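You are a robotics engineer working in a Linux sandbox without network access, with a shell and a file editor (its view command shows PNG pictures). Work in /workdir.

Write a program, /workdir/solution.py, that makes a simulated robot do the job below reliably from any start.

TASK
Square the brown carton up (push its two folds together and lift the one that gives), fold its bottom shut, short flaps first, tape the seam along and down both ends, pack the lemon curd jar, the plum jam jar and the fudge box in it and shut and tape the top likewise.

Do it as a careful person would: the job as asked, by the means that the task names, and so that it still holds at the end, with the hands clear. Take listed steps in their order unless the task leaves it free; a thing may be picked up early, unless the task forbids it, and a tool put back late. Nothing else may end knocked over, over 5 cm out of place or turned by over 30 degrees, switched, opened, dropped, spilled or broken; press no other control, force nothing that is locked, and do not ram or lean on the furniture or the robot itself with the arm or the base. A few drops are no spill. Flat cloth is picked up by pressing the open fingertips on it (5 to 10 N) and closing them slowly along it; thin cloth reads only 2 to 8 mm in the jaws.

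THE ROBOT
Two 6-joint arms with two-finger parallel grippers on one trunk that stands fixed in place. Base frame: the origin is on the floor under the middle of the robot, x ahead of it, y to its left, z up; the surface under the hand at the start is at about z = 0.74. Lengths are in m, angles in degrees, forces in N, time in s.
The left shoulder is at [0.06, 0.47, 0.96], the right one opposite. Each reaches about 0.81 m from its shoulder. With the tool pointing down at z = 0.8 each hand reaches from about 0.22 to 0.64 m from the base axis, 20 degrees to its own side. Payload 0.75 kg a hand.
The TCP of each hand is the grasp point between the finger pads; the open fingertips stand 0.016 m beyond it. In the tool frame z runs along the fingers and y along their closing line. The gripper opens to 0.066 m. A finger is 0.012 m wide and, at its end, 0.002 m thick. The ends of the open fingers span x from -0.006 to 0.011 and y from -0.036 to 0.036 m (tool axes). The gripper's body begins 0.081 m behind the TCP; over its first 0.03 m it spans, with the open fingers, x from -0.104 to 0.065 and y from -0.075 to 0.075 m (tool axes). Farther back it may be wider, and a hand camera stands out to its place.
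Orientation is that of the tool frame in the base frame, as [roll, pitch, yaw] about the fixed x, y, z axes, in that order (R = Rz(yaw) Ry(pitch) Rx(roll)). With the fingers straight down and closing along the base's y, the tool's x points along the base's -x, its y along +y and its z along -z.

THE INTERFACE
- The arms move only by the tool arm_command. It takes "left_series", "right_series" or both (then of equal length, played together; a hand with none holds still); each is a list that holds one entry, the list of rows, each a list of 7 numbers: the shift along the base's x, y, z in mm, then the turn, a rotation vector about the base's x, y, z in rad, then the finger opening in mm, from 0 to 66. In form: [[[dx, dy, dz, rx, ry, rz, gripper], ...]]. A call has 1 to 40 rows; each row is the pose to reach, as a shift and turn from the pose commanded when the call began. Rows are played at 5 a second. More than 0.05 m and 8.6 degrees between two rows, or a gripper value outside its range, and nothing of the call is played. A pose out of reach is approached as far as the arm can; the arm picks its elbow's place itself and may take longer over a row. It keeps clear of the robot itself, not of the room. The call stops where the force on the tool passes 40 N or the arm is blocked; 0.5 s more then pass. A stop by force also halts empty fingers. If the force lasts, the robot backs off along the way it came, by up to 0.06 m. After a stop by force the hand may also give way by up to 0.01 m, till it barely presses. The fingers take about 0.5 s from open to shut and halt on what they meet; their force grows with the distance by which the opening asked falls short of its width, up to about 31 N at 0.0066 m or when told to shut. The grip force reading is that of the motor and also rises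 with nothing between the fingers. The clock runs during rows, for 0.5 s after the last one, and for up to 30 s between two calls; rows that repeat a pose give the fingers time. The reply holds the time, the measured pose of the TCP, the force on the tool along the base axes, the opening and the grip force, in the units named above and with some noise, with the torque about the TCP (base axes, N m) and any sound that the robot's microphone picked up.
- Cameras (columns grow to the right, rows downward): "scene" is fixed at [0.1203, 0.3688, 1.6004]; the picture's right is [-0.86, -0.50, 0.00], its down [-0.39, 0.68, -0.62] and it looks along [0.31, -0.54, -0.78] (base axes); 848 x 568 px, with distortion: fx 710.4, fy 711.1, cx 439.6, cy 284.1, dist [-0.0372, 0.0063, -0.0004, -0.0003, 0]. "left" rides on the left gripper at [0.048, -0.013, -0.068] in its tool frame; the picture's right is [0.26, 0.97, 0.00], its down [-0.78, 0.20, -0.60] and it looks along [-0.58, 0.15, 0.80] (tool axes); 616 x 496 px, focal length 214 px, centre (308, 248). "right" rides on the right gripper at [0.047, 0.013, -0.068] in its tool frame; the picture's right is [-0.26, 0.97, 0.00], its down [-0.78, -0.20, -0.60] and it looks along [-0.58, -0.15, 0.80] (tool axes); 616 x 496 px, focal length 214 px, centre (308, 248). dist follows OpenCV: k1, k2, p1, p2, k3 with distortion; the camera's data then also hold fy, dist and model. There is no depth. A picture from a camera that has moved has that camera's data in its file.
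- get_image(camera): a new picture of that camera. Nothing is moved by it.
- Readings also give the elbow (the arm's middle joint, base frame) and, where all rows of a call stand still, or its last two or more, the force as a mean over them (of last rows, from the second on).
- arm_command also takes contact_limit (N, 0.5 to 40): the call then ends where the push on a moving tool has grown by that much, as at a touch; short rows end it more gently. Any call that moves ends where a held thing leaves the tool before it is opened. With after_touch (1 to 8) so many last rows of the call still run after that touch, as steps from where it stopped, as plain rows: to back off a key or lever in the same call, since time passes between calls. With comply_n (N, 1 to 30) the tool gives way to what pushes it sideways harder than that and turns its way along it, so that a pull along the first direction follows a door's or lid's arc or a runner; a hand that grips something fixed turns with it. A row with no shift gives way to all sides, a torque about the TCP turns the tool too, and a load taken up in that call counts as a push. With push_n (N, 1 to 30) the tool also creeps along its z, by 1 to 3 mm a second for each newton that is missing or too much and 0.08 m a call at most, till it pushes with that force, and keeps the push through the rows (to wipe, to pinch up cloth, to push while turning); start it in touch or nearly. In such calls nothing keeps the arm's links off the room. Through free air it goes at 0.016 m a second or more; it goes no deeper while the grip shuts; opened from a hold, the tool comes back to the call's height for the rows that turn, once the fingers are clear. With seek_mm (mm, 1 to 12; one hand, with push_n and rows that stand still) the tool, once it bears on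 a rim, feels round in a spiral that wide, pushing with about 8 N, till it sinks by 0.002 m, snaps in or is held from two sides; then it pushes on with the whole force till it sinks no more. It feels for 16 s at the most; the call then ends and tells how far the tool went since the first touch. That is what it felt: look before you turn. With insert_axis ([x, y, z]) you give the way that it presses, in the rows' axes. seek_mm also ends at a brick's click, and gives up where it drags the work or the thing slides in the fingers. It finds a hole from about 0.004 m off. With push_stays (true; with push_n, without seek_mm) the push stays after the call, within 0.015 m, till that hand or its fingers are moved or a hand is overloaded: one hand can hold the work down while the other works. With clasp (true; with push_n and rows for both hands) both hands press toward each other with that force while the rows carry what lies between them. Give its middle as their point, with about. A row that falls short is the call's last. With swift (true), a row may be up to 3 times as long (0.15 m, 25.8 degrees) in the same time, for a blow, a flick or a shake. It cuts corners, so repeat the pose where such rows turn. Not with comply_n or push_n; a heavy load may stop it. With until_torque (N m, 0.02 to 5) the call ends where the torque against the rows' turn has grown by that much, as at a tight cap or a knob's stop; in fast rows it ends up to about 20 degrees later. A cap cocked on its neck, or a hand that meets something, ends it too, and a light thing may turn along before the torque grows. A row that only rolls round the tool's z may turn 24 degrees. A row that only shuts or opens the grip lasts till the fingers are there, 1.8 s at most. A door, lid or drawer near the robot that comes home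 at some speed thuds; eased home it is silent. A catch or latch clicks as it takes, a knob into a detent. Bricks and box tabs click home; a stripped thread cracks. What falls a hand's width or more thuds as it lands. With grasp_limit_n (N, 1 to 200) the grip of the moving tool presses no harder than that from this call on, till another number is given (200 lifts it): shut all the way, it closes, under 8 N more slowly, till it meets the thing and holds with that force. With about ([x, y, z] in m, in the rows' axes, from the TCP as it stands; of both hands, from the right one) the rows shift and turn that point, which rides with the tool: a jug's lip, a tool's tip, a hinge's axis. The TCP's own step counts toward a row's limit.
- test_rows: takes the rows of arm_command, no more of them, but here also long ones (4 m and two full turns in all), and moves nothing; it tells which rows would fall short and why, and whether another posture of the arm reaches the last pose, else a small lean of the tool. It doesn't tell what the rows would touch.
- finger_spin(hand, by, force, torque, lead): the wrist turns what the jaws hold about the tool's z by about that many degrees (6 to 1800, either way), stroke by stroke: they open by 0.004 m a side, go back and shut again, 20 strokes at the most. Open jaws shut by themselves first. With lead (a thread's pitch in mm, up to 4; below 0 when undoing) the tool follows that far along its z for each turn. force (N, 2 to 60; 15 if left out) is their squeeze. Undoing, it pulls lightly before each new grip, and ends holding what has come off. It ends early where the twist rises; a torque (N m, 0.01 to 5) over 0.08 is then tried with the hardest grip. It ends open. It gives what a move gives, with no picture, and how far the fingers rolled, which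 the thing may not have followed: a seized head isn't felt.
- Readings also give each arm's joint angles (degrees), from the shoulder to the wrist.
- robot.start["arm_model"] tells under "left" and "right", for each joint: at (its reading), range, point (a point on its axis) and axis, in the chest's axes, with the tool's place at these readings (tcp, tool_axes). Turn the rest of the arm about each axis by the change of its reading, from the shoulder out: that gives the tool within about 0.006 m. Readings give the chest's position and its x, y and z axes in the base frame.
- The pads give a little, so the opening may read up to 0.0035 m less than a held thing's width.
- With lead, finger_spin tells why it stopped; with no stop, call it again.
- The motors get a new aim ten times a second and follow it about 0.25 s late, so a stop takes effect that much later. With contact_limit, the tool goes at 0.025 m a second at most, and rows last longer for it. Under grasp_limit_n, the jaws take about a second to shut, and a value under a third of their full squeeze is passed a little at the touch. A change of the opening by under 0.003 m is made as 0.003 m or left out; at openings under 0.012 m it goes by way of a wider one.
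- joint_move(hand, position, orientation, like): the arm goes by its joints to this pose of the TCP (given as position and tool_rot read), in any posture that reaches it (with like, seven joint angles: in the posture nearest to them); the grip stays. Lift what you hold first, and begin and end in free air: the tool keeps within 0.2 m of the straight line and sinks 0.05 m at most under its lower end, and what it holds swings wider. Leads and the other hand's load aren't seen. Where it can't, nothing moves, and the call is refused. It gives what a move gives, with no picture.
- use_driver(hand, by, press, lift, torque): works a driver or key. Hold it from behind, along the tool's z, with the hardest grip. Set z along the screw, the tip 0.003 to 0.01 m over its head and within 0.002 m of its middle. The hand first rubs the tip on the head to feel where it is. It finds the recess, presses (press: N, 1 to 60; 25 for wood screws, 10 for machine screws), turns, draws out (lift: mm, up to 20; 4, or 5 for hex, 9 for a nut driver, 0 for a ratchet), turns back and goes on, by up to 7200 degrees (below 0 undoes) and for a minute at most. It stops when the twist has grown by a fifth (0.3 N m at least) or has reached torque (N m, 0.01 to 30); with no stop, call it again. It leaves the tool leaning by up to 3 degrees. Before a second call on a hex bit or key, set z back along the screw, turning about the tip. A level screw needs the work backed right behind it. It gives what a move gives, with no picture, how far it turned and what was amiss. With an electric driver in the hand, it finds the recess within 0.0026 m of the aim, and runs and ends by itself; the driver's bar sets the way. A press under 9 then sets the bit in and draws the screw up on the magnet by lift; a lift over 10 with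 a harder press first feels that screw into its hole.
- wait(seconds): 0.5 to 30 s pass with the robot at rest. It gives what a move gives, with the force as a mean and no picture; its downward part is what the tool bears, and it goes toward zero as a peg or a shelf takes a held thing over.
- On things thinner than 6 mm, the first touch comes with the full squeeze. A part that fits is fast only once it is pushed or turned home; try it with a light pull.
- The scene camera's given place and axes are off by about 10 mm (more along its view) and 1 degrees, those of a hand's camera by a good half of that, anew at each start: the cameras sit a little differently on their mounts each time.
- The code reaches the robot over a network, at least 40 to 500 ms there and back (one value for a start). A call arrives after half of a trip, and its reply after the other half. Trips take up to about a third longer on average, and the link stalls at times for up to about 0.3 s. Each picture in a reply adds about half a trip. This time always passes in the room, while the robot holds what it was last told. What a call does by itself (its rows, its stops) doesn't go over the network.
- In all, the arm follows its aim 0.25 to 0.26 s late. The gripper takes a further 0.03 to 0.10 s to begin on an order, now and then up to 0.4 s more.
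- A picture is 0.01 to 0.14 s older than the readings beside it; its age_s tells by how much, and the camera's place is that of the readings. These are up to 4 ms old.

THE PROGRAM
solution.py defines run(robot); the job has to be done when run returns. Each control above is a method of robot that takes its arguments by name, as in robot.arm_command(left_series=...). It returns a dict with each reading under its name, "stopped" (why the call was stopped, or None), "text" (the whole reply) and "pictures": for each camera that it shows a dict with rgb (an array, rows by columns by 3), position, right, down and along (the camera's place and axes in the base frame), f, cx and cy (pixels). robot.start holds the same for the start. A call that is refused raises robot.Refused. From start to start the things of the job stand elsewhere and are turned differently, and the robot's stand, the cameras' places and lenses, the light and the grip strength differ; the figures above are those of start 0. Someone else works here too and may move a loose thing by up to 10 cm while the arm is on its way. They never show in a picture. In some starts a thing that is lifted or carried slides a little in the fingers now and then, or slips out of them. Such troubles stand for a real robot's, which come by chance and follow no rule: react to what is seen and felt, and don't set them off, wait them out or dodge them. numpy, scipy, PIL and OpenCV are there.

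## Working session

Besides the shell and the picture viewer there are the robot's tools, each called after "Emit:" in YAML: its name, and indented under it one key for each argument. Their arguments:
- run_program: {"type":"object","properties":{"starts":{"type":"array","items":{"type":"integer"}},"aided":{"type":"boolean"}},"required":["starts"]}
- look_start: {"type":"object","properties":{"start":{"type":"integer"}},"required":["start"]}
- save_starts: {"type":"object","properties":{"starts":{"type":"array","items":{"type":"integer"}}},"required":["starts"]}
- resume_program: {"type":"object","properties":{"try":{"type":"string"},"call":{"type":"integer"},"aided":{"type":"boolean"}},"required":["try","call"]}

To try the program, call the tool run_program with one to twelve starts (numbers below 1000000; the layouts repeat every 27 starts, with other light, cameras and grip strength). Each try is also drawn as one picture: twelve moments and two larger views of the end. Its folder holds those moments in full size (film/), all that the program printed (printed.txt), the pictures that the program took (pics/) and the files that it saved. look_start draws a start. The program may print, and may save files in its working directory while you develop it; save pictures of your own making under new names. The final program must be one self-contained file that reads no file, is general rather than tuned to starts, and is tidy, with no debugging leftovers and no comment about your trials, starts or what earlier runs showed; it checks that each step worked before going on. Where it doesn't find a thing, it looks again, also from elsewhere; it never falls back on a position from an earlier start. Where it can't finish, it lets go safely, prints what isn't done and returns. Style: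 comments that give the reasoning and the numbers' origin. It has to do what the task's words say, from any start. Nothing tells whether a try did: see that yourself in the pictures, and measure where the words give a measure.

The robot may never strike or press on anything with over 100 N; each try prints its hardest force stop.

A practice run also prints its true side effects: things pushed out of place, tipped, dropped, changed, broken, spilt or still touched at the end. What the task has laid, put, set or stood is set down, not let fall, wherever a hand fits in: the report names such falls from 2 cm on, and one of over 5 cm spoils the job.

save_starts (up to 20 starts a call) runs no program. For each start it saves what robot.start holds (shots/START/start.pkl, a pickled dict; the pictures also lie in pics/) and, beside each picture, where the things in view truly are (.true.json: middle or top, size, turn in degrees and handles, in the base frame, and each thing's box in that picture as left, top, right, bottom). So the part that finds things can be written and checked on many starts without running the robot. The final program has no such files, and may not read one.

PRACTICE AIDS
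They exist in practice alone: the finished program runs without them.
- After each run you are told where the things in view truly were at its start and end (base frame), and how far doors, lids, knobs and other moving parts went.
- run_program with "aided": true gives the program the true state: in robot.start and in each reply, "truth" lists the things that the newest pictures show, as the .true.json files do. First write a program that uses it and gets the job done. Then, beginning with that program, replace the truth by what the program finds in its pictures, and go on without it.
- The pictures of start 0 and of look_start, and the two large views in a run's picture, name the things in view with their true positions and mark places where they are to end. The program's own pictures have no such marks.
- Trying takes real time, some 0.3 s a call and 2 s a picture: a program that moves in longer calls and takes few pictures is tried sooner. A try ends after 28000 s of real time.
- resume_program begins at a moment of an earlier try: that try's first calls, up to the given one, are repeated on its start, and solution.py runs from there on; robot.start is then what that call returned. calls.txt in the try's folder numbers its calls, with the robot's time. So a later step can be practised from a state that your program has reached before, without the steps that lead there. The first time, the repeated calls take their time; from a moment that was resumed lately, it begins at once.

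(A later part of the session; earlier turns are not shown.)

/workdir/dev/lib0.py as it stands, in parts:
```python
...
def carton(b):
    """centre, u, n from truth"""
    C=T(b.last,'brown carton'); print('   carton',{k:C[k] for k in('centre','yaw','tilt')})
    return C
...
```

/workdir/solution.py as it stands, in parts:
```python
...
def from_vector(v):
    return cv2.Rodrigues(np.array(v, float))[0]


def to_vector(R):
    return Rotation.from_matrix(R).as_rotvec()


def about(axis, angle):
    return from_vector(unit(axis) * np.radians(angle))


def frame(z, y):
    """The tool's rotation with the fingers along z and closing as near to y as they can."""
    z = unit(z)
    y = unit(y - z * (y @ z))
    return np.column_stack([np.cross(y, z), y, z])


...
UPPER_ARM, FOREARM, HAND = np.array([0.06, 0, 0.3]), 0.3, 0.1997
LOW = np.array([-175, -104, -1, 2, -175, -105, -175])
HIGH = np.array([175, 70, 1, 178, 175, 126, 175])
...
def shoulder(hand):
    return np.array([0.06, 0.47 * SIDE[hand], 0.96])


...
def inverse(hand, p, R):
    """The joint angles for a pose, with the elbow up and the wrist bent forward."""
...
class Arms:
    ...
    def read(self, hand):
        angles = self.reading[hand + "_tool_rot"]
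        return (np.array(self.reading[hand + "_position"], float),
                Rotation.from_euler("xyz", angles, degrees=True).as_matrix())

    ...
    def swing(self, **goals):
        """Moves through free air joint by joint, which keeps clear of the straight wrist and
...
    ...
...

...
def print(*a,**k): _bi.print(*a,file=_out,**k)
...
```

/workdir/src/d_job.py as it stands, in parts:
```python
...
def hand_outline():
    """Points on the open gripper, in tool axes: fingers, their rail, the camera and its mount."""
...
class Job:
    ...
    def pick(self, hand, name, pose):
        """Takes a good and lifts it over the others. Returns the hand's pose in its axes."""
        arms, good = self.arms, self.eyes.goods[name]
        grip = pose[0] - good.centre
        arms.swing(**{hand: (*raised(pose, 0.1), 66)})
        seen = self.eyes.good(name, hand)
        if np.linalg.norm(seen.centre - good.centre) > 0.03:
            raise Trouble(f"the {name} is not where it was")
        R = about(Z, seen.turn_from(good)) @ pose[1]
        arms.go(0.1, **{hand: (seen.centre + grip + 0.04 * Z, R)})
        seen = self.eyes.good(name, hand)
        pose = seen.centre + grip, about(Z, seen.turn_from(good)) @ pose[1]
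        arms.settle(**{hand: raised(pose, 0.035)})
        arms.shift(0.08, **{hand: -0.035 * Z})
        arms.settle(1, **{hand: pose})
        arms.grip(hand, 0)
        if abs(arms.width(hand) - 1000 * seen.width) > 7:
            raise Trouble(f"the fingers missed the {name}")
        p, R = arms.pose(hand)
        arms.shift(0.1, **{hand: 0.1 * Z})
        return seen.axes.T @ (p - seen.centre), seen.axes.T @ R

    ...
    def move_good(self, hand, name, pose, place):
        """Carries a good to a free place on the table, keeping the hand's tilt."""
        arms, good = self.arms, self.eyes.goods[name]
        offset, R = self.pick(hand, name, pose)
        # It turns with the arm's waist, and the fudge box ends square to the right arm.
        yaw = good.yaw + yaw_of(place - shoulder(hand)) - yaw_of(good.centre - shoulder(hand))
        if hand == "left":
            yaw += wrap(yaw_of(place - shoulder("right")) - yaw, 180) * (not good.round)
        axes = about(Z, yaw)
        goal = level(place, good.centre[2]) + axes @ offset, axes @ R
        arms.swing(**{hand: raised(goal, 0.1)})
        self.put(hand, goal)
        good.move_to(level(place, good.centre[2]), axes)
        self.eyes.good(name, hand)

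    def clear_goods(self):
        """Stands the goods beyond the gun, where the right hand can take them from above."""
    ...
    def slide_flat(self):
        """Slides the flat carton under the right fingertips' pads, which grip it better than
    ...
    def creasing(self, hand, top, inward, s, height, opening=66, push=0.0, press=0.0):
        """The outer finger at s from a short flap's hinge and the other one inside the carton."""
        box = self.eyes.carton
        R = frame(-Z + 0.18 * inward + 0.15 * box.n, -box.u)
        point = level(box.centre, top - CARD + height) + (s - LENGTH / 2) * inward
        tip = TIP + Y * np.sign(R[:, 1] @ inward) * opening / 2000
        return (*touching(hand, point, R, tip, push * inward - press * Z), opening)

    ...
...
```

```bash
        arms.swing(left=holding(-0.035, 0.14), right=self.creasing("right", UPRIGHT, -self.eyes.carton.u, -0.04, 0.14))
        self.eyes.box("spread", "left", "right")
        self.crease(UPRIGHT, {"right": -self.eyes.carton.u}, holding)
        arms.swing(right=self.straddling(UPRIGHT, 0.02, -0.1, 0.12))
        self.eyes.box("half shut", "right")
        self.shut_long_flaps(UPRIGHT, 0.02, [(-0.095, 0.025, 0, 0), (-0.045, 0.042, 2, 0)], let_go)

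    # ------------------------------------------------------------ packing

    def pack(self, name):
        """Puts a good in its place in the carton, with the fingers closing along its length.

        The fudge box goes across the near end, tipped so that the gripper's rail stays inside
        the flaps. The jars stand side by side next to it, short of the far flap's sweep.
        """
        arms, eyes = self.arms, self.eyes
        good = eyes.goods[name]
        others = [other for key, other in eyes.goods.items() if key != name]
        pose = self.best_grip("right", good, others, [0])
        if not pose:
            raise Trouble(f"the right hand cannot take the {name} from above")
        self.make_way("right")
        offset, R = self.pick("right", name, pose)
        along, aside, tip = PACKING[name]
        depth = (good.axes @ offset)[2] + good.size[2] / 2

        def goal():
            box = eyes.carton
            R = about(box.n, tip) @ frame(-Z, -box.u)
            height = depth * cosd(tip) + good.width / 2 * sind(tip)
            return level(box.centre, TABLE + 2 * CARD + height) + along * box.u + aside * box.n, R
        arms.rise(CLEAR, ["right"])
        arms.swing(right=(level(goal()[0], CLEAR + 0.03), goal()[1]))
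        eyes.box("spread", "right")
        arms.go(0.1, right=raised(goal(), 0.11))
        arms.settle(right=raised(goal(), 0.11))
        arms.shift(0.08, right=-0.09 * Z)
        arms.shift(0.04, right=-0.024 * Z)
        arms.grip("right", 1000 * good.width + 8)
        arms.go(0.1, right=[raised(goal(), 0.1), (level(goal()[0], CLEAR + 0.03), frame(-Z, -eyes.carton.u), 66)])
        eyes.check_packed(name)

    # ------------------------------------------------------------ the tape gun

    def fetch_gun(self):
        """Takes the gun by the front of its handle. The tool leans toward the roller, since the
        gun's weight turns it in the pads until it hangs 47 degrees from the fingers."""
        arms, eyes = self.arms, self.eyes

        def pose():
            gun = eyes.gun
            return gun.centre + gun.axes @ GUN_GRIP, frame(-Z * cosd(28) + gun.u * sind(28), -gun.n)
        arms.swing(right=(*raised(pose(), 0.13), 56))
        eyes.gun_on_table()
        arms.go(0.1, right=raised(pose(), 0.045))
        eyes.gun_on_table()
        arms.settle(right=raised(pose(), 0.04))
        arms.shift(0.08, right=-0.04 * Z)
        arms.settle(1, right=pose())
        arms.grip("right", 0)
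        if not 17 < arms.width("right") < 28:
            raise Trouble("the fingers missed the gun's handle")
        arms.go(0.12, right=[raised(pose(), 0.06), raised(pose(), 0.3)])
        eyes.gun_in_hand()

    def return_gun(self):
        arms, gun = self.arms, self.eyes.gun
        offset, turn = self.eyes.gun_in_hand()
        R = gun.axes @ turn.T
        pose = gun.centre - R @ offset, R
        arms.swing(right=raised(pose, 0.25))
        arms.go(0.12, right=raised(pose, 0.03))
        arms.settle(1, right=raised(pose, 0.03))
        arms.shift(0.04, right=-0.04 * Z)
        arms.grip("right", 50)
        arms.shift(0.12, right=0.16 * Z)
        self.eyes.gun_on_table()

    def rolling(self, top, along, height, lean, push=0.0, press=0.0, aside=0.0):
        """The pose that has the roller's axis at a place in the seam's plane and the handle
        leaning toward the robot, with the gun's weight and a force at the roller made up for."""
        box, (offset, turn) = self.eyes.carton, self.eyes.gun_grip
        roller = level(box.centre, top + height) + along * box.u + aside * box.n
        ahead = box.u * sind(lean) - Z * cosd(lean)
        axes = np.column_stack([ahead, np.cross(-box.n, ahead), -box.n])
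        centre = roller - axes @ ROLLER
        R = axes @ turn.T
        p, force = centre - R @ offset, push * box.u - press * Z
        moment = np.cross(roller - p, force) + np.cross(centre - p, GUN_WEIGHT * Z)
        R = from_vector(box.n * (moment @ box.n) / PAD_STIFFNESS) @ R
        return loaded("right", p, R, force + GUN_WEIGHT * Z, moment)

    def roller(self, top):
        """Where the roller's axis is: along the seam, aside of it and above it."""
        box, (offset, turn), (p, R) = self.eyes.carton, self.eyes.gun_grip, self.arms.pose("right")
        return box.axes.T @ (p + R @ (offset + turn @ ROLLER) - level(box.centre, top))

    def tape(self, top, state):
        """One strip: up the far wall, along the seam and down the near wall."""
        arms, eyes = self.arms, self.eyes
        wall, radius = LENGTH / 2 + CARD / 2 + 0.0125, 0.0125

        def roll(*step, **more):
            arms.go(0.04, right=self.rolling(top, *step, **more))

        def steer(along, height, lean):
            """Brings the free roller to a place by the readings; returns the command's lead."""
            lead = np.zeros(3)
            for _ in range(4):
                roll(along + lead[0], height + lead[2], lean, aside=lead[1])
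                miss = (along, 0, height) - self.roller(top)
                if np.abs(miss).max() < 0.004:
                    break
                lead += 0.8 * miss
            return lead

        arms.go(left=self.across(top, 0.097, 0, 24, press=15))
        arms.swing(right=self.rolling(top, 0.15, 0.03, 10, aside=-0.1))
        arms.go(0.1, right=self.rolling(top, 0.15, -0.03, 10))
        eyes.gun_and_box(state)
        steer(wall + 0.012, -0.052, 10)
        # The tape's end takes only under about 5 N; after that a light push keeps it laying.
        for height, push, lift in ((-0.052, 3.5, 0), (-0.04, 3.5, 2), (-0.02, 1.5, 2), (0, 1.5, 2)):
            roll(wall, height, 10, -push, -lift)
        # Tape is not laid across a gap, so the roller lands just behind each edge.
        roll(wall, 0.018, 12, -1.5)
        lead = steer(LENGTH / 2 - 0.004, radius + 0.005, 15)
        roll(LENGTH / 2 - 0.004 + lead[0], radius, 15, 0, 4)
        roll(0.04, radius, 25, -2.5, 4)
        roll(0.04, radius, 25, 0, 3)
        # The tape now holds the flaps, so the left hand can get off the seam.
        arms.go(0.08, left=[self.across(top, 0.095, 0.02, 24), self.across(top, 0.02, 0.02, 24),
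                            self.across(top, 0.02, 0, 24, press=14)])
        roll(-0.02, radius, 38, -2.5, 4)
        roll(-0.05, radius, 48, -2.5, 4)
        sag = self.roller(top)[2] - radius
        # At 58 degrees the gun's side plate clears the edge with the roller 0.06 m down the wall.
        roll(-0.105, radius, 58, -2.5, 4)
        lead = steer(-wall - 0.01, sag - 0.01, 58)
        for height, press in ((-0.01, 0), (-0.025, 2), (-0.04, 2), (-0.055, 2)):
            roll(-wall + lead[0], height + sag + lead[2], 58, 4, press)
        # Tipping the gun toward the wall brings the blade onto the tape.
        for lean in (46, 40, 35, 30):
            roll(-wall + lead[0], sag + lead[2] - 0.055, lean, 1)
            if "snap" in arms.sounds[-1:]:
                break
        arms.go(0.08, right=[self.rolling(top, -0.16, -0.02, 45), self.rolling(top, -0.19, 0.08, 45),
                             self.rolling(top, -0.05, 0.12, 30, aside=-0.2)])
        arms.go(left=[self.across(top, 0.02, 0.04, 24), self.across(top, -0.05, 0.13, 30)])

    # ------------------------------------------------------------ the whole

    def work(self):
        arms, eyes = self.arms, self.eyes
        eyes.survey()
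        self.clear_goods()
        self.slide_flat()
        self.square_up()
        eyes.box("lying", "left", "right")
        self.stand_bottom_up()
        self.crease_bottom()
        self.turn_to_work_place()
        self.shut_bottom()
        self.fetch_gun()
        self.tape(BOTTOM_UP + 0.002, "taped")
        self.return_gun()
        self.stand_upright()
        self.spread_long_flaps()
        for name in PACKING:
            self.pack(name)
        self.shut_top()
        self.fetch_gun()
        self.tape(UPRIGHT + 0.002, "shut")
        self.return_gun()
        arms.swing(**REST)


def run(robot):
    Job(robot).work()
E
cat > c_things.py <<'E'
# ---------------------------------------------------------------- the things

# The carton, from hinge to hinge, and the height of its upper long hinges when it stands on its
# top flaps or on its taped bottom. The short flaps hinge one thickness of card lower.
LENGTH, WIDTH, WALL, FLAP, CARD = 0.21, 0.15, 0.096, 0.075, 0.0035
BOTTOM_UP, UPRIGHT = 0.9125, 0.837
SHORT_MOMENT, LONG_MOMENT = 0.14, 0.22    # N m to fold a flap, from the wrists' readings
# Each good's place in the carton for the TCP, along and across, and how far the tool is tipped.
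PACKING = {"fudge box": (-0.046, 0, 26), "lemon curd jar": (-0.006, 0.034, 0),
           "plum jam jar": (-0.006, -0.034, 0)}
# The gun's axes: x from handle to roller, z up as it lies on the table, from its middle.
GUN_GRIP, ROLLER = np.array([-0.05, -0.0174, -0.004]), np.array([0.141, -0.05, 0])
GUN_WEIGHT, PAD_STIFFNESS = 5, 14    # N, and N m/rad with which the pads resist its twisting


class Thing:
    """A rigid thing: where its middle is and how it is turned."""

    def __init__(self, centre, axes, size=(0, 0, 0)):
        self.size = np.array(size, float)
        self.move_to(centre, axes)

    def move_to(self, centre, axes):
        """`axes` is a rotation matrix, or the yaw of a thing that is level."""
        self.centre = np.array(centre, float)
        self.axes = about(Z, axes) if np.isscalar(axes) else axes
        self.yaw = yaw_of(self.axes[:, 0])
        self.u, self.n = heading(self.yaw), heading(self.yaw + 90)


class Good(Thing):
    @property
    def round(self):
        return self.size[0] == self.size[1]

    @property
    def width(self):
        return self.size[1]

    @property
    def top(self):
        return self.centre[2] + self.size[2] / 2

    def closing_yaws(self):
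        return range(0, 360, 15) if self.round else (self.yaw + 90, self.yaw - 90)

    def turn_from(self, other):
        return 0 if self.round else wrap(self.yaw - other.yaw, 180)


class Carton(Thing):
    def distance(self, place):
        """How far a place on the table is from the flat blank."""
        local = self.axes.T @ (level(place) - level(self.centre)) - WIDTH / 2 * X
        return np.linalg.norm(np.maximum(np.abs(local) - ((LENGTH + WIDTH) / 2, WALL / 2 + FLAP, 0), 0))


E
cat > ../dev/truth_eyes.py <<'E'
# ---- practice stand-in: seeing by truth, while collecting pictures
from scipy.optimize import least_squares
import pickle
np.set_printoptions(precision=3, suppress=True, linewidth=200)
def _T(L,name):
    for t in L:
        if t['name']==name: return t
def true_box(L):
    W={n:_T(L,'brown carton'+n) for n in ('',' back wall',' left wall',' right wall')}
    P={k:np.array(w['centre']) for k,w in W.items() if w}
    if ' left wall' in P and ' right wall' in P: d=P[' right wall']-P[' left wall']; c=(P[' right wall']+P[' left wall'])/2; yaw=yaw_of(d)
    elif '' in P and ' back wall' in P: c=(P['']+P[' back wall'])/2; yaw=W['']['yaw']
    else: return None
    return c,yaw
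def true_gun(L,guess):
    t=_T(L,'red tape gun')
    if t is None: return None
    c=np.array(t['centre']); hd=np.array(t['handles'][0])
    def res(v):
        G=from_vector(v)@guess
        return np.r_[(c+G@[-0.093,-0.0174,0]-hd)*2000,np.degrees(np.arccos(G[2,2]))-t['tilt'],np.hypot(G[0,0],G[1,0])*wrap(yaw_of(G[:,0])-t['yaw']),v*0.5]
    return c,from_vector(least_squares(res,np.zeros(3)).x)@guess
def true_state(L):
    o=''
    for t in L:
        n=t['name']
        if n=='brown carton': o+=f"C{t['centre']} y{t['yaw']:.0f} t{t['tilt']} "
        elif 'now' in t and abs(t['now'])>1 and ('flap' in n or 'left wall' in n): o+=''.join(w[0] for w in n.split()[2:])+f"={t['now']:.0f} "
    return o
class TruthEyes:
    def __init__(s,arms):
        s.arms=arms; s.goods={}; s.L=[]; s.f=open('looks.pkl','wb')
        R=about(Y,-47)@np.diag([1,-1,-1.]); s.gun_grip=(R@-GUN_GRIP,R)
    def shoot(s,tag,*cams):
        s.L=[]; pics={}
        for c in cams+('scene',):
            r=s.arms.robot.get_image(camera=c); pics[c]=_pack(r)['pictures'][c]
            s.L=[t for t in s.L if not _T(r['truth'],t['name'])]+r['truth']
        pickle.dump(dict(tag=tag,n=REC.n,pics=pics,truth=s.L,reading={k:v for k,v in s.arms.reading.items() if k not in('pictures','truth')}),s.f); s.f.flush()
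        print(f"[{REC.n}] t={s.arms.reading['time']} look {tag}",true_state(s.L) if tag[0] in('flat','box','lifted') else '')
    def survey(s):
        s.arms.swing(left=(np.array([0.36,0.17,1.05]),frame(-Z,Y),66),right=(np.array([0.34,-0.36,1.05]),frame(-Z,Y),66))
        s.shoot(('survey',),'left','right')
        for n in PACKING:
            t=_T(s.L,n); s.goods[n]=Good(t['centre'],t['yaw'],t['size'])
        t=_T(s.L,'red tape gun'); s.gun=Thing(t['centre'],t['yaw'])
        t=_T(s.L,'brown carton'); s.carton=Carton(t['centre'],t['yaw'])
    def good(s,name,hand):
        s.shoot(('good',name),hand); t=_T(s.L,name); g=Good(t['centre'],t['yaw'],t['size'])
        print('     ',name,t['centre'],t['yaw'],t['tilt']); s.goods[name]=g; return g
    def flat(s,*hands):
        s.shoot(('flat',),*hands); t=_T(s.L,'brown carton'); s.carton.move_to(t['centre'],t['yaw']); return s.carton
    def box(s,state,*hands):
        s.shoot(('box',state),*hands); c,yaw=true_box(s.L); s.carton.move_to(c,s.carton.yaw+wrap(yaw-s.carton.yaw,180)); return s.carton
    def check_lifted(s,state): s.shoot(('lifted',state))
    def check_packed(s,name):
        s.shoot(('packed',name),'right'); c,yaw=true_box(s.L); s.carton.move_to(c,s.carton.yaw+wrap(yaw-s.carton.yaw,180))
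        for n in PACKING:
            t=_T(s.L,n)
            if t: print('     ',n,np.round(s.carton.axes.T@(t['centre']-level(c,0.74))*1000),round(wrap(t['yaw']-yaw,180)),t['tilt'])
    def gun_on_table(s):
        s.shoot(('gun',),'right'); t=_T(s.L,'red tape gun'); s.gun.move_to(t['centre'],t['yaw']); print('     gun',t['centre'],t['yaw'])
    def cal(s):
        p,R=s.arms.pose('right'); c,G=true_gun(s.L,R@s.gun_grip[1]); s.gun_grip=(R.T@(c-p),R.T@G)
        print('     grip',s.gun_grip[0],np.degrees(to_vector(s.gun_grip[1]@np.diag([1,-1,-1.]))))
        return s.gun_grip
    def gun_in_hand(s): s.shoot(('held',),'right'); return s.cal()
    def gun_and_box(s,state):
        s.shoot(('both',state),'left','right'); c,yaw=true_box(s.L); s.carton.move_to(c,s.carton.yaw+wrap(yaw-s.carton.yaw,180)); s.cal()
Eyes=TruthEyes
E
cat > ../dev/trace.py <<'E'
# ---- practice tracing
import inspect
TRACE=set()
_play=Arms.play; _init=Job.__init__
def _ini(s,robot):
    global JOB; JOB=s; _init(s,robot)
Job.__init__=_ini
def _traced(s,rows):
    st=[f for f in inspect.stack(0) if f.frame.f_locals.get('self').__class__.__name__=='Job']
    names=[f.function for f in st]; k=len(s.sounds)
    try: _play(s,rows)
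    except Trouble as e:
        print(f'[{REC.n}] TROUBLE in',names[:3],st[0].lineno if st else '',e); raise
    finally:
        r=s.reading; L=r.get('truth',[])
        if 'tape' in names and 'tape' in TRACE and L:
            top=[f for f in st if f.function=='tape'][0].frame.f_locals['top']; p,R=s.pose('right')
            g=true_gun(L,R@JOB.eyes.gun_grip[1]); b=true_box(L); o=f"[{REC.n}] {names[0]}{st[0].frame.f_locals.get('step','')} est {np.round(JOB.roller(top)*1000)}"
            if g and b:
                A=about(Z,JOB.eyes.carton.yaw+wrap(b[1]-JOB.eyes.carton.yaw,180))
                o+=f" true {np.round(A.T@(g[0]+g[1]@ROLLER-level(b[0],top))*1000)} lean {np.degrees(np.arctan2(g[1][:,0]@A[:,0],-g[1][2,0])):.0f} box {np.round(A.T@(b[0]-JOB.eyes.carton.centre)*1000)[:2]}"
            print(o,f"M {JOB.eyes.carton.n@r['right_moment']:.2f} LF {r['left_wrist_force'][2]:.0f} q6 {r['right_joint angles'][5]:.0f}",*s.sounds[k:])
        elif TRACE&set(names):
            o=f"[{REC.n}] {names[0]}:{st[0].lineno} "
            for h in rows: o+=f"{h[0]} {np.round(s.pose(h)[0]*1000).astype(int)} e{np.round((s.read(h)[0]-s.command[h][0])*1000).astype(int)} F{np.round(r[h+'_wrist_force']).astype(int)} w{s.width(h):.0f} "
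            print(o,true_state(L),*s.sounds[k:])
        elif s.sounds[k:]: print(f'[{REC.n}] heard',names[:2],*s.sounds[k:])
Arms.play=_traced
E
cat > ../dev/b.sh <<'E'
#!/bin/bash
# b.sh "trace names" [try call] : practice build
cd /workdir
( cat src/[a-d]_*.py dev/truth_eyes.py dev/trace.py; echo "TRACE=set('$1'.split())"; [ -f dev/extra.py ] && cat dev/extra.py; if [ -n "$2" ]; then echo "RESUME=('$2',$3)"; else echo "RESUME=None"; fi; cat dev/harness.py ) > solution.py
python3 -m py_compile solution.py
E
cd ..; cat dev/mockr.py; bash dev/b.sh "square_up tape"
```

```text
"""dry-run from the resume point: replays recording, then kinematic mock"""
import sys,os,re,pickle; sys.path.insert(0,'/workdir/dev'); import mock
src=open('/workdir/solution.py').read(); g={}
os.makedirs('/tmp/mock',exist_ok=True); os.chdir('/tmp/mock')
exec(compile(src,'solution.py','exec'),g)
d,n=g['RESUME']; L=g['_load']('/workdir/runs/'+d)[:n+1]
st=dict([r for _,_,r in L if 'left_position' in r][-1]); st['pictures']={}
for _,_,r in L:
    if r.get('pictures'): st['pictures'].update(g['_unpack'](r)['pictures'])
st.setdefault('truth',[])
m=mock.Mock(st); m.n=n; g['run'](m); print('mock done',m.n,'calls',round(m.t),'s')
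```

```bash
cd /workdir; python3 - <<'E'
s=open('src/d_job.py').read()
s=s.replace('''        arms, good = self.arms, self.eyes.goods[name]
        offset, R = self.pick(hand, name, pose)
''','''        offset, R = self.pick(hand, name, pose)
        arms, good = self.arms, self.eyes.goods[name]
''').replace('"""The outer finger at s from a short flap\'s hinge and the other one inside the carton."""','"""The inner fingertip at s from a short flap\'s hinge, the other one behind it."""')
open('src/d_job.py','w').write(s)
E
cat > dev/dry.py <<'E'
"""kinematic dry run of the job with ideal eyes"""
import sys,glob,pickle,json,inspect
src=''.join(open(f).read() for f in sorted(glob.glob('/workdir/src/[a-d]_*.py')))
exec(compile(src,'solution.py','exec'))
class M:
    class Refused(Exception): pass
    def __init__(s,st):
        s.start={k:v for k,v in st.items() if k!='pictures'}; s.r=dict(s.start); s.t=0; s.n=0; s.w={}; s.worst={}
    def arm_command(s,**kw):
        s.r=dict(s.r,text='',stopped=None); s.n+=1
        names=[f.function for f in inspect.stack(0) if f.frame.f_locals.get('self').__class__.__name__=='Job']
        for k,(rows,) in kw.items():
            h=k[:-7]; p0=np.array(s.r[h+'_position']); R0=Rotation.from_euler('xyz',s.r[h+'_tool_rot'],degrees=True).as_matrix(); pp,RR=p0,R0
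            for r in rows:
                p=p0+np.array(r[:3])/1000; R=from_vector(r[3:6])@R0
                assert np.linalg.norm(p-pp)<=0.05 and np.degrees(np.linalg.norm(to_vector(R@RR.T)))<=8.6; pp,RR=p,R
                q=inverse(h,p,R); d=np.linalg.norm(p-HAND*R[:,2]-shoulder(h)); m=np.delete(np.minimum(q-LOW,HIGH-q),2).min()
                low=(p+hand_outline()@R.T)[6:,2].min()
                w=s.worst.setdefault((names[-2] if len(names)>1 else names[-1],h),[0,999,999,9]); w[:]=max(w[0],d),min(w[1],q[5]),min(w[2],m),min(w[3],low)
            s.r[h+'_position']=p; s.r[h+'_tool_rot']=Rotation.from_matrix(R).as_euler('xyz',degrees=True)
            s.r[h+'_gripper_width']=max(rows[-1][6]/1000,0.022 if 'fetch_gun' in names else 0.051 if 'pick' in names else 0)
        s.t+=len(rows)/5+0.8; return s.r
class Eyes:
    def __init__(s,arms):
        s.arms=arms; R=about(Y,-47)@np.diag([1,-1,-1.]); s.gun_grip=(R@-GUN_GRIP,R)
    def survey(s):
        D={}
        for c in ('scene','left','right'):
            j=json.load(open(f'/workdir/shots/{K}/pics/000_{c}.true.json'))
            for t in (j.get('things',j) if isinstance(j,dict) else j): D[t['name']]=t
        s.arms.swing(left=(np.array([0.36,0.17,1.05]),frame(-Z,Y),66),right=(np.array([0.34,-0.36,1.05]),frame(-Z,Y),66))
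        s.goods={n:Good(D[n]['centre'],D[n]['yaw'],D[n]['size']) for n in PACKING}
        g=D.get('red tape gun',dict(centre=[0.5,-0.52,0.769],yaw=0)); s.gun=Thing(g['centre'],g['yaw'])
        g=D.get('brown carton',dict(centre=[0.48,-0.26,0.742],yaw=-90)); s.carton=Carton(g['centre'],g['yaw'])
    def good(s,n,h): g=s.goods[n]; return Good(g.centre,g.axes,g.size)
    def flat(s,*a): return s.carton
    box=flat
    def gun_in_hand(s): return s.gun_grip
    def __getattr__(s,k): return lambda *a,**k:None
for K in map(int,sys.argv[2:]):
    m=M(pickle.load(open(f'/workdir/shots/{K}/start.pkl','rb')))
    try: j=Job(m); (j.work() if sys.argv[1]=='all' else (j.eyes.survey(),j.clear_goods(),j.slide_flat()))
    except Trouble as e:
        import traceback; print(K,'TROUBLE',e,[f.name for f in traceback.extract_tb(sys.exc_info()[2])])
    print(K,'calls',m.n,'time',round(m.t))
    for k,w in m.worst.items():
        if sys.argv[1]=='all' or w[0]>0.59 or w[1]<15 or w[2]<5: print('   ',k,'reach %.3f q6 %.0f margin %.0f low %.3f'%tuple(w))
E
python3 dev/dry.py all 11; python3 dev/dry.py first $(seq 0 26)
```

```text
11 TROUBLE the left hand cannot reach [ 0.44 -0.02  0.97] ['<module>', 'work', 'spread_long_flaps', 'poses', 'touching', 'loaded', 'inverse']
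11 calls 162 time 394
    ('work', 'left') reach 0.514 q6 84 margin 34 low 1.022
    ('work', 'right') reach 0.516 q6 87 margin 32 low 1.065
    ('clear_goods', 'left') reach 0.566 q6 6 margin 13 low 0.775
    ('clear_goods', 'right') reach 0.575 q6 6 margin 12 low 0.764
    ('slide_flat', 'right') reach 0.498 q6 26 margin -4 low 0.758
    ('square_up', 'left') reach 0.435 q6 32 margin 27 low 0.722
    ('square_up', 'right') reach 0.479 q6 36 margin 14 low 0.722
    ('stand_bottom_up', 'left') reach 0.448 q6 42 margin 34 low 0.800
    ('stand_bottom_up', 'right') reach 0.423 q6 61 margin 16 low 0.765
    ('crease_bottom', 'left') reach 0.556 q6 53 margin 28 low 0.868
    ('crease_bottom', 'right') reach 0.449 q6 47 margin 27 low 0.873
    ('turn_to_work_place', 'left') reach 0.528 q6 58 margin 49 low 1.008
    ('turn_to_work_place', 'right') reach 0.537 q6 70 margin 36 low 0.938
    ('shut_bottom', 'left') reach 0.548 q6 51 margin 16 low 0.799
    ('shut_bottom', 'right') reach 0.496 q6 17 margin 41 low 0.863
    ('fetch_gun', 'right') reach 0.406 q6 6 margin 10 low 0.757
    ('tape', 'left') reach 0.549 q6 62 margin 16 low 0.799
    ('tape', 'right') reach 0.516 q6 37 margin 16 low 0.899
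    ('return_gun', 'right') reach 0.399 q6 11 margin 13 low 0.720
    ('stand_upright', 'left') reach 0.570 q6 65 margin 2 low 0.745
    ('stand_upright', 'right') reach 0.285 q6 14 margin -0 low 0.746Traceback (most recent call last):
  File "/workdir/dev/dry.py", line 42, in <module>
    try: j=Job(m); (j.work() if sys.argv[1]=='all' else (j.eyes.survey(),j.clear_goods(),j.slide_flat()))
                                                         ~~~~~~~~~~~~~^^
  File "/workdir/dev/dry.py", line 31, in survey
    s.arms.swing(left=(np.array([0.36,0.17,1.05]),frame(-Z,Y),66),right=(np.array([0.34,-0.36,1.05]),frame(-Z,Y),66))
    ~~~~~~~~~~~~^^^^^^^^^^^^^^^^^^^^^^^^^^^^^^^^^^^^^^^^^^^^^^^^^^^^^^^^^^^^^^^^^^^^^^^^^^^^^^^^^^^^^^^^^^^^^^^^^^^^^
  File "solution.py", line 250, in swing
    self.go(speed=0.245, turn=42.5, **ways)
    ~~~~~~~^^^^^^^^^^^^^^^^^^^^^^^^^^^^^^^^
  File "solution.py", line 216, in go
    self.play({hand: way[first:first + 40] for hand, way in rows.items()})
    ~~~~~~~~~^^^^^^^^^^^^^^^^^^^^^^^^^^^^^^^^^^^^^^^^^^^^^^^^^^^^^^^^^^^^^
  File "solution.py", line 225, in play
    self.reading = self.robot.arm_command(**series)
                   ~~~~~~~~~~~~~~~~~~~~~~^^^^^^^^^^
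  File "/workdir/dev/dry.py", line 19, in arm_command
    w=s.worst.setdefault((names[-2] if len(names)>1 else names[-1],h),[0,999,999,9]); w[:]=max(w[0],d),min(w[1],q[5]),min(w[2],m),min(w[3],low)
                                                         ~~~~~^^^^
IndexError: list index out of range
```

```bash
cd /workdir; ls; ls src dev; wc -l src/* dev/*.py; cat src/a_head.py src/b_arms.py
```

```text
__pycache__
dev
pics
runs
shots
solution.py
src
start0
v
dev:
b.sh
dry.py
e1.py
e10.py
e11.py
e12.py
e2.py
e3.py
e4.py
e5.py
e6.py
e7.py
e7_straddle.py
e8.py
e9.py
f1.py
fitk.py
g1.py
harness.py
last.sh
lib0.py
mk.sh
mock.py
mockr.py
mont.py
r.sh
see.sh
top.py
trace.py
truth_eyes.py
viz.py
zoom.py

src:
a_head.py
b_arms.py
c_things.py
d_job.py
    79 src/a_head.py
   196 src/b_arms.py
    57 src/c_things.py
   617 src/d_job.py
    47 dev/dry.py
    25 dev/e1.py
    27 dev/e10.py
    40 dev/e11.py
    28 dev/e12.py
    36 dev/e2.py
    46 dev/e3.py
    17 dev/e4.py
    47 dev/e5.py
    35 dev/e6.py
    41 dev/e7.py
    44 dev/e7_straddle.py
    50 dev/e8.py
    42 dev/e9.py
    80 dev/f1.py
    16 dev/fitk.py
    51 dev/g1.py
    52 dev/harness.py
   188 dev/lib0.py
    49 dev/mock.py
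    11 dev/mockr.py
    19 dev/mont.py
    16 dev/top.py
    28 dev/trace.py
    70 dev/truth_eyes.py
    11 dev/viz.py
    10 dev/zoom.py
  2075 total
"""Square up a flat carton, tape its bottom, pack three goods, and tape its top.

The order of work:
  1. The goods wait on the free table beyond the tape gun, so that both hands have room.
  2. The flat carton is slid to where both arms reach its folds, and squared up.
  3. It is stood bottom up; the bottom is shut, short flaps first, and taped.
  4. It is turned over and packed; the top is shut and taped, and the gun is put back.

Lengths are in m, angles in degrees, forces in N and finger openings in mm. A pose is
(position, rotation matrix). For the carton, u runs along its length and n = Z x u.
"""
import cv2
import numpy as np
from scipy.spatial.transform import Rotation

X, Y, Z = np.eye(3)
TABLE = 0.74
SIDE = {"left": 1, "right": -1}


class Trouble(Exception):
    """A step did not work out. Whoever catches this looks again and retries, or gives up."""


# ---------------------------------------------------------------- geometry

def cosd(angle):
    return np.cos(np.radians(angle))


def sind(angle):
    return np.sin(np.radians(angle))


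def unit(v):
    return np.asarray(v, float) / np.linalg.norm(v)


def heading(yaw):
    return np.array([cosd(yaw), sind(yaw), 0.0])


def yaw_of(v):
    return np.degrees(np.arctan2(v[1], v[0]))


def wrap(angle, period=360):
    return (angle + period / 2) % period - period / 2


def level(p, z=0.0):
    return np.array([p[0], p[1], z])


def from_vector(v):
    return cv2.Rodrigues(np.array(v, float))[0]


def to_vector(R):
    return Rotation.from_matrix(R).as_rotvec()


def about(axis, angle):
    return from_vector(unit(axis) * np.radians(angle))


def frame(z, y):
    """The tool's rotation with the fingers along z and closing as near to y as they can."""
    z = unit(z)
    y = unit(y - z * (y @ z))
    return np.column_stack([np.cross(y, z), y, z])


def slanted(ahead, dip, camera_up):
    """Fingers side by side that point along `ahead` and dip below it by an angle."""
    z = ahead * cosd(dip) - Z * sind(dip)
    return frame(z, np.cross(ahead, Z) * (1 if camera_up else -1))


# ---------------------------------------------------------------- the arms

# The links, from robot.start["arm_model"]. The third joint does not exist on these arms.
UPPER_ARM, FOREARM, HAND = np.array([0.06, 0, 0.3]), 0.3, 0.1997
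LOW = np.array([-175, -104, -1, 2, -175, -105, -175])
HIGH = np.array([175, 70, 1, 178, 175, 126, 175])
# Joint stiffness in N m/rad, from how far the readings trail the command under known loads.
STIFFNESS = np.array([68, 140, 1, 250, 40, 55, 5.0])
# Points on the fingertips' ends, in tool axes: their middle, and the edge where the rubber
# pad comes to the end. The other edge is slippery plastic.
TIP = np.array([0.0025, 0, 0.016])
PAD_EDGE = np.array([-0.006, 0, 0.016])


def shoulder(hand):
    return np.array([0.06, 0.47 * SIDE[hand], 0.96])


def forward(hand, q):
    mirror = -SIDE[hand]
    waist = about(Z, mirror * q[0])
    forearm = waist @ about(Y, q[1] + q[3])
    R = forearm @ about(Z, mirror * q[4]) @ about(Y, q[5]) @ about(Z, mirror * q[6])
    elbow = shoulder(hand) + waist @ about(Y, q[1]) @ UPPER_ARM
    return elbow + FOREARM * forearm[:, 2] + HAND * R[:, 2], R


def inverse(hand, p, R):
    """The joint angles for a pose, with the elbow up and the wrist bent forward."""
    w = p - HAND * R[:, 2] - shoulder(hand)
    upper = np.linalg.norm(UPPER_ARM)
    bend = (w @ w - upper ** 2 - FOREARM ** 2) / (2 * upper * FOREARM)
    if abs(bend) > 1:
        raise Trouble(f"the {hand} hand cannot reach {np.round(p, 2)}")
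    elbow, offset = np.degrees(np.arccos(bend)), yaw_of(UPPER_ARM[[2, 0]])
    lift = (yaw_of([w[2], np.hypot(w[0], w[1])]) - offset
            - yaw_of([upper + FOREARM * bend, FOREARM * sind(elbow)]))
    W = (about(Z, yaw_of(w)) @ about(Y, lift + elbow + offset)).T @ R
    mirror = -SIDE[hand]
    return np.array([mirror * yaw_of(w), lift, 0, elbow + offset, mirror * yaw_of(W[:, 2]),
                     np.degrees(np.arccos(np.clip(W[2, 2], -1, 1))),
                     mirror * yaw_of([-W[2, 0], W[2, 1]])])


def comfortable(hand, p, R):
    """Whether a pose is clear of the limits, of the arm's full stretch (0.606 m from shoulder
    to wrist) and of the straight wrist, where the arm stalls."""
    if np.linalg.norm(p - HAND * R[:, 2] - shoulder(hand)) > 0.585:
        return False
    q = inverse(hand, p, R)
    return q[5] > 20 and np.delete(np.minimum(q - LOW, HIGH - q), 2).min() > 10


def loaded(hand, p, R, force, moment=(0, 0, 0)):
    """The pose to command so that the soft joints push with this force when the tool is at p."""
    q = inverse(hand, p, R)
    give = np.zeros(7)
    for joint in (0, 1, 3, 4, 5, 6):
        p1, R1 = forward(hand, q + 0.01 * np.eye(7)[joint])
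        torque = ((p1 - p) @ force + to_vector(R1 @ R.T) @ moment) / np.radians(0.01)
        give[joint] = np.degrees(torque / STIFFNESS[joint])
    return forward(hand, q + give)


def touching(hand, point, R, tip, force=(0, 0, 0)):
    """The pose that puts a point of the fingers on `point`, pushing with a force."""
    return loaded(hand, point - R @ tip, R, np.array(force, float))


def raised(pose, height):
    return pose[0] + height * Z, pose[1]


def together(steps):
    """A list of {hand: pose} as {hand: list of poses}."""
    return {hand: [step[hand] for step in steps] for hand in steps[0]}


class Arms:
    """Moves the hands to poses in the room.

    The hands truly lie some millimetres and degrees from where they are read. `error` holds
    that difference as the pictures last showed it, and every command makes up for it.
    """

    def __init__(self, robot):
        self.robot = robot
        self.reading = robot.start
        self.command = {hand: self.read(hand) for hand in SIDE}
        self.opening = {hand: min(66, self.width(hand)) for hand in SIDE}
        self.error = {hand: (np.zeros(3), np.eye(3)) for hand in SIDE}
        self.sounds = []

    def read(self, hand):
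        angles = self.reading[hand + "_tool_rot"]
        return (np.array(self.reading[hand + "_position"], float),
                Rotation.from_euler("xyz", angles, degrees=True).as_matrix())

    def width(self, hand):
        return 1000 * self.reading[hand + "_gripper_width"]

    def in_room(self, hand, pose):
        shift, turn = self.error[hand]
        return pose[0] + shift, turn @ pose[1]

    def as_read(self, hand, pose):
        shift, turn = self.error[hand]
        return pose[0] - shift, turn.T @ pose[1]

    def pose(self, hand):
        """Where the hand has got to."""
        return self.in_room(hand, self.read(hand))

    def aim(self, hand):
        """Where the hand was last told to go."""
        return self.in_room(hand, self.command[hand])

    def go(self, speed=0.2, turn=40, hold=0, **ways):
        """Moves the named hands in straight lines through poses, which may have the finger
        opening as a third entry. `hold` repeats the last row, to give the fingers time."""
        ways = {hand: way if isinstance(way, list) else [way] for hand, way in ways.items()}
        rows = {hand: [(*self.command[hand], self.opening[hand])] for hand in ways}
        for i in range(max(map(len, ways.values()))):
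            legs = {}
            for hand, way in ways.items():
                goal, (p0, R0, opening) = way[min(i, len(way) - 1)], rows[hand][-1]
                p1, R1 = self.as_read(hand, goal)
                legs[hand] = p0, R0, p1 - p0, to_vector(R1 @ R0.T), (*goal, opening)[2]
            seconds = max(max(np.linalg.norm(leg[2]) / speed,
                              np.degrees(np.linalg.norm(leg[3])) / turn) for leg in legs.values())
            count = max(1, int(np.ceil(5 * seconds - 1e-6)))
            for hand, (p0, R0, shift, spin, opening) in legs.items():
                rows[hand] += [(p0 + f * shift, from_vector(f * spin) @ R0, opening)
                               for f in np.arange(1, count + 1) / count]
        rows = {hand: way[1:] + way[-1:] * hold for hand, way in rows.items()}
        for first in range(0, max(map(len, rows.values())), 40):
            self.play({hand: way[first:first + 40] for hand, way in rows.items()})

    def play(self, rows):
        series = {}
        for hand, way in rows.items():
            p0, R0 = self.command[hand]
            series[hand + "_series"] = [[np.r_[1000 * (p - p0), to_vector(R @ R0.T), opening].tolist()
                                         for p, R, opening in way]]
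        try:
            self.reading = self.robot.arm_command(**series)
        except self.robot.Refused as refusal:
            raise Trouble(f"a move was refused: {refusal}")
        for hand, way in rows.items():
            self.command[hand], self.opening[hand] = way[-1][:2], way[-1][2]
        text = self.reading["text"]
        for line in text.splitlines():
            if line.startswith("heard:"):
                self.sounds += line[6:].replace(",", " ").split()
        if self.reading["stopped"] or "out of reach" in text:
            # The robot then takes the measured poses as the commanded ones.
            self.command = {hand: self.read(hand) for hand in SIDE}
            raise Trouble(self.reading["stopped"] or "a pose was out of reach")

    def swing(self, **goals):
        """Moves through free air joint by joint, which keeps clear of the straight wrist and
        of the joints' limits. The tool never dips below the lower end of its way."""
        ends = {hand: (inverse(hand, *self.aim(hand)), inverse(hand, *goal[:2]))
                for hand, goal in goals.items()}
        count = int(max(np.abs(q1 - q0).max() for q0, q1 in ends.values()) / 12) + 1
        ways = {}
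        for hand, (q0, q1) in ends.items():
            floor = min(self.aim(hand)[0][2], goals[hand][0][2])
            poses = [forward(hand, q0 + (q1 - q0) * (i + 1) / count) for i in range(count)]
            ways[hand] = [(level(p, max(p[2], floor)), R, *goals[hand][2:]) for p, R in poses]
        self.go(speed=0.245, turn=42.5, **ways)

    def settle(self, rounds=2, **goals):
        """Takes out what friction and weight leave between the command and the hand."""
        for _ in range(rounds):
            miss = {hand: goal[0] - self.pose(hand)[0] for hand, goal in goals.items()}
            if max(np.linalg.norm(m) for m in miss.values()) < 0.002:
                break
            self.go(speed=0.05, **{hand: (self.aim(hand)[0] + miss[hand], *goal[1:])
                                   for hand, goal in goals.items()})

    def shift(self, speed=0.15, **shifts):
        self.go(speed, **{hand: (self.aim(hand)[0] + shift, self.aim(hand)[1])
                          for hand, shift in shifts.items()})

    def rise(self, height, hands=SIDE):
        """Lifts the hands that are below this height straight up to it."""
        gaps = {hand: height - self.aim(hand)[0][2] for hand in hands}
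        shifts = {hand: gap * Z for hand, gap in gaps.items() if gap > 0.005}
        if shifts:
            self.shift(**shifts)

    def grip(self, hand, opening):
        self.go(hold=2, **{hand: (*self.aim(hand), opening)})
```

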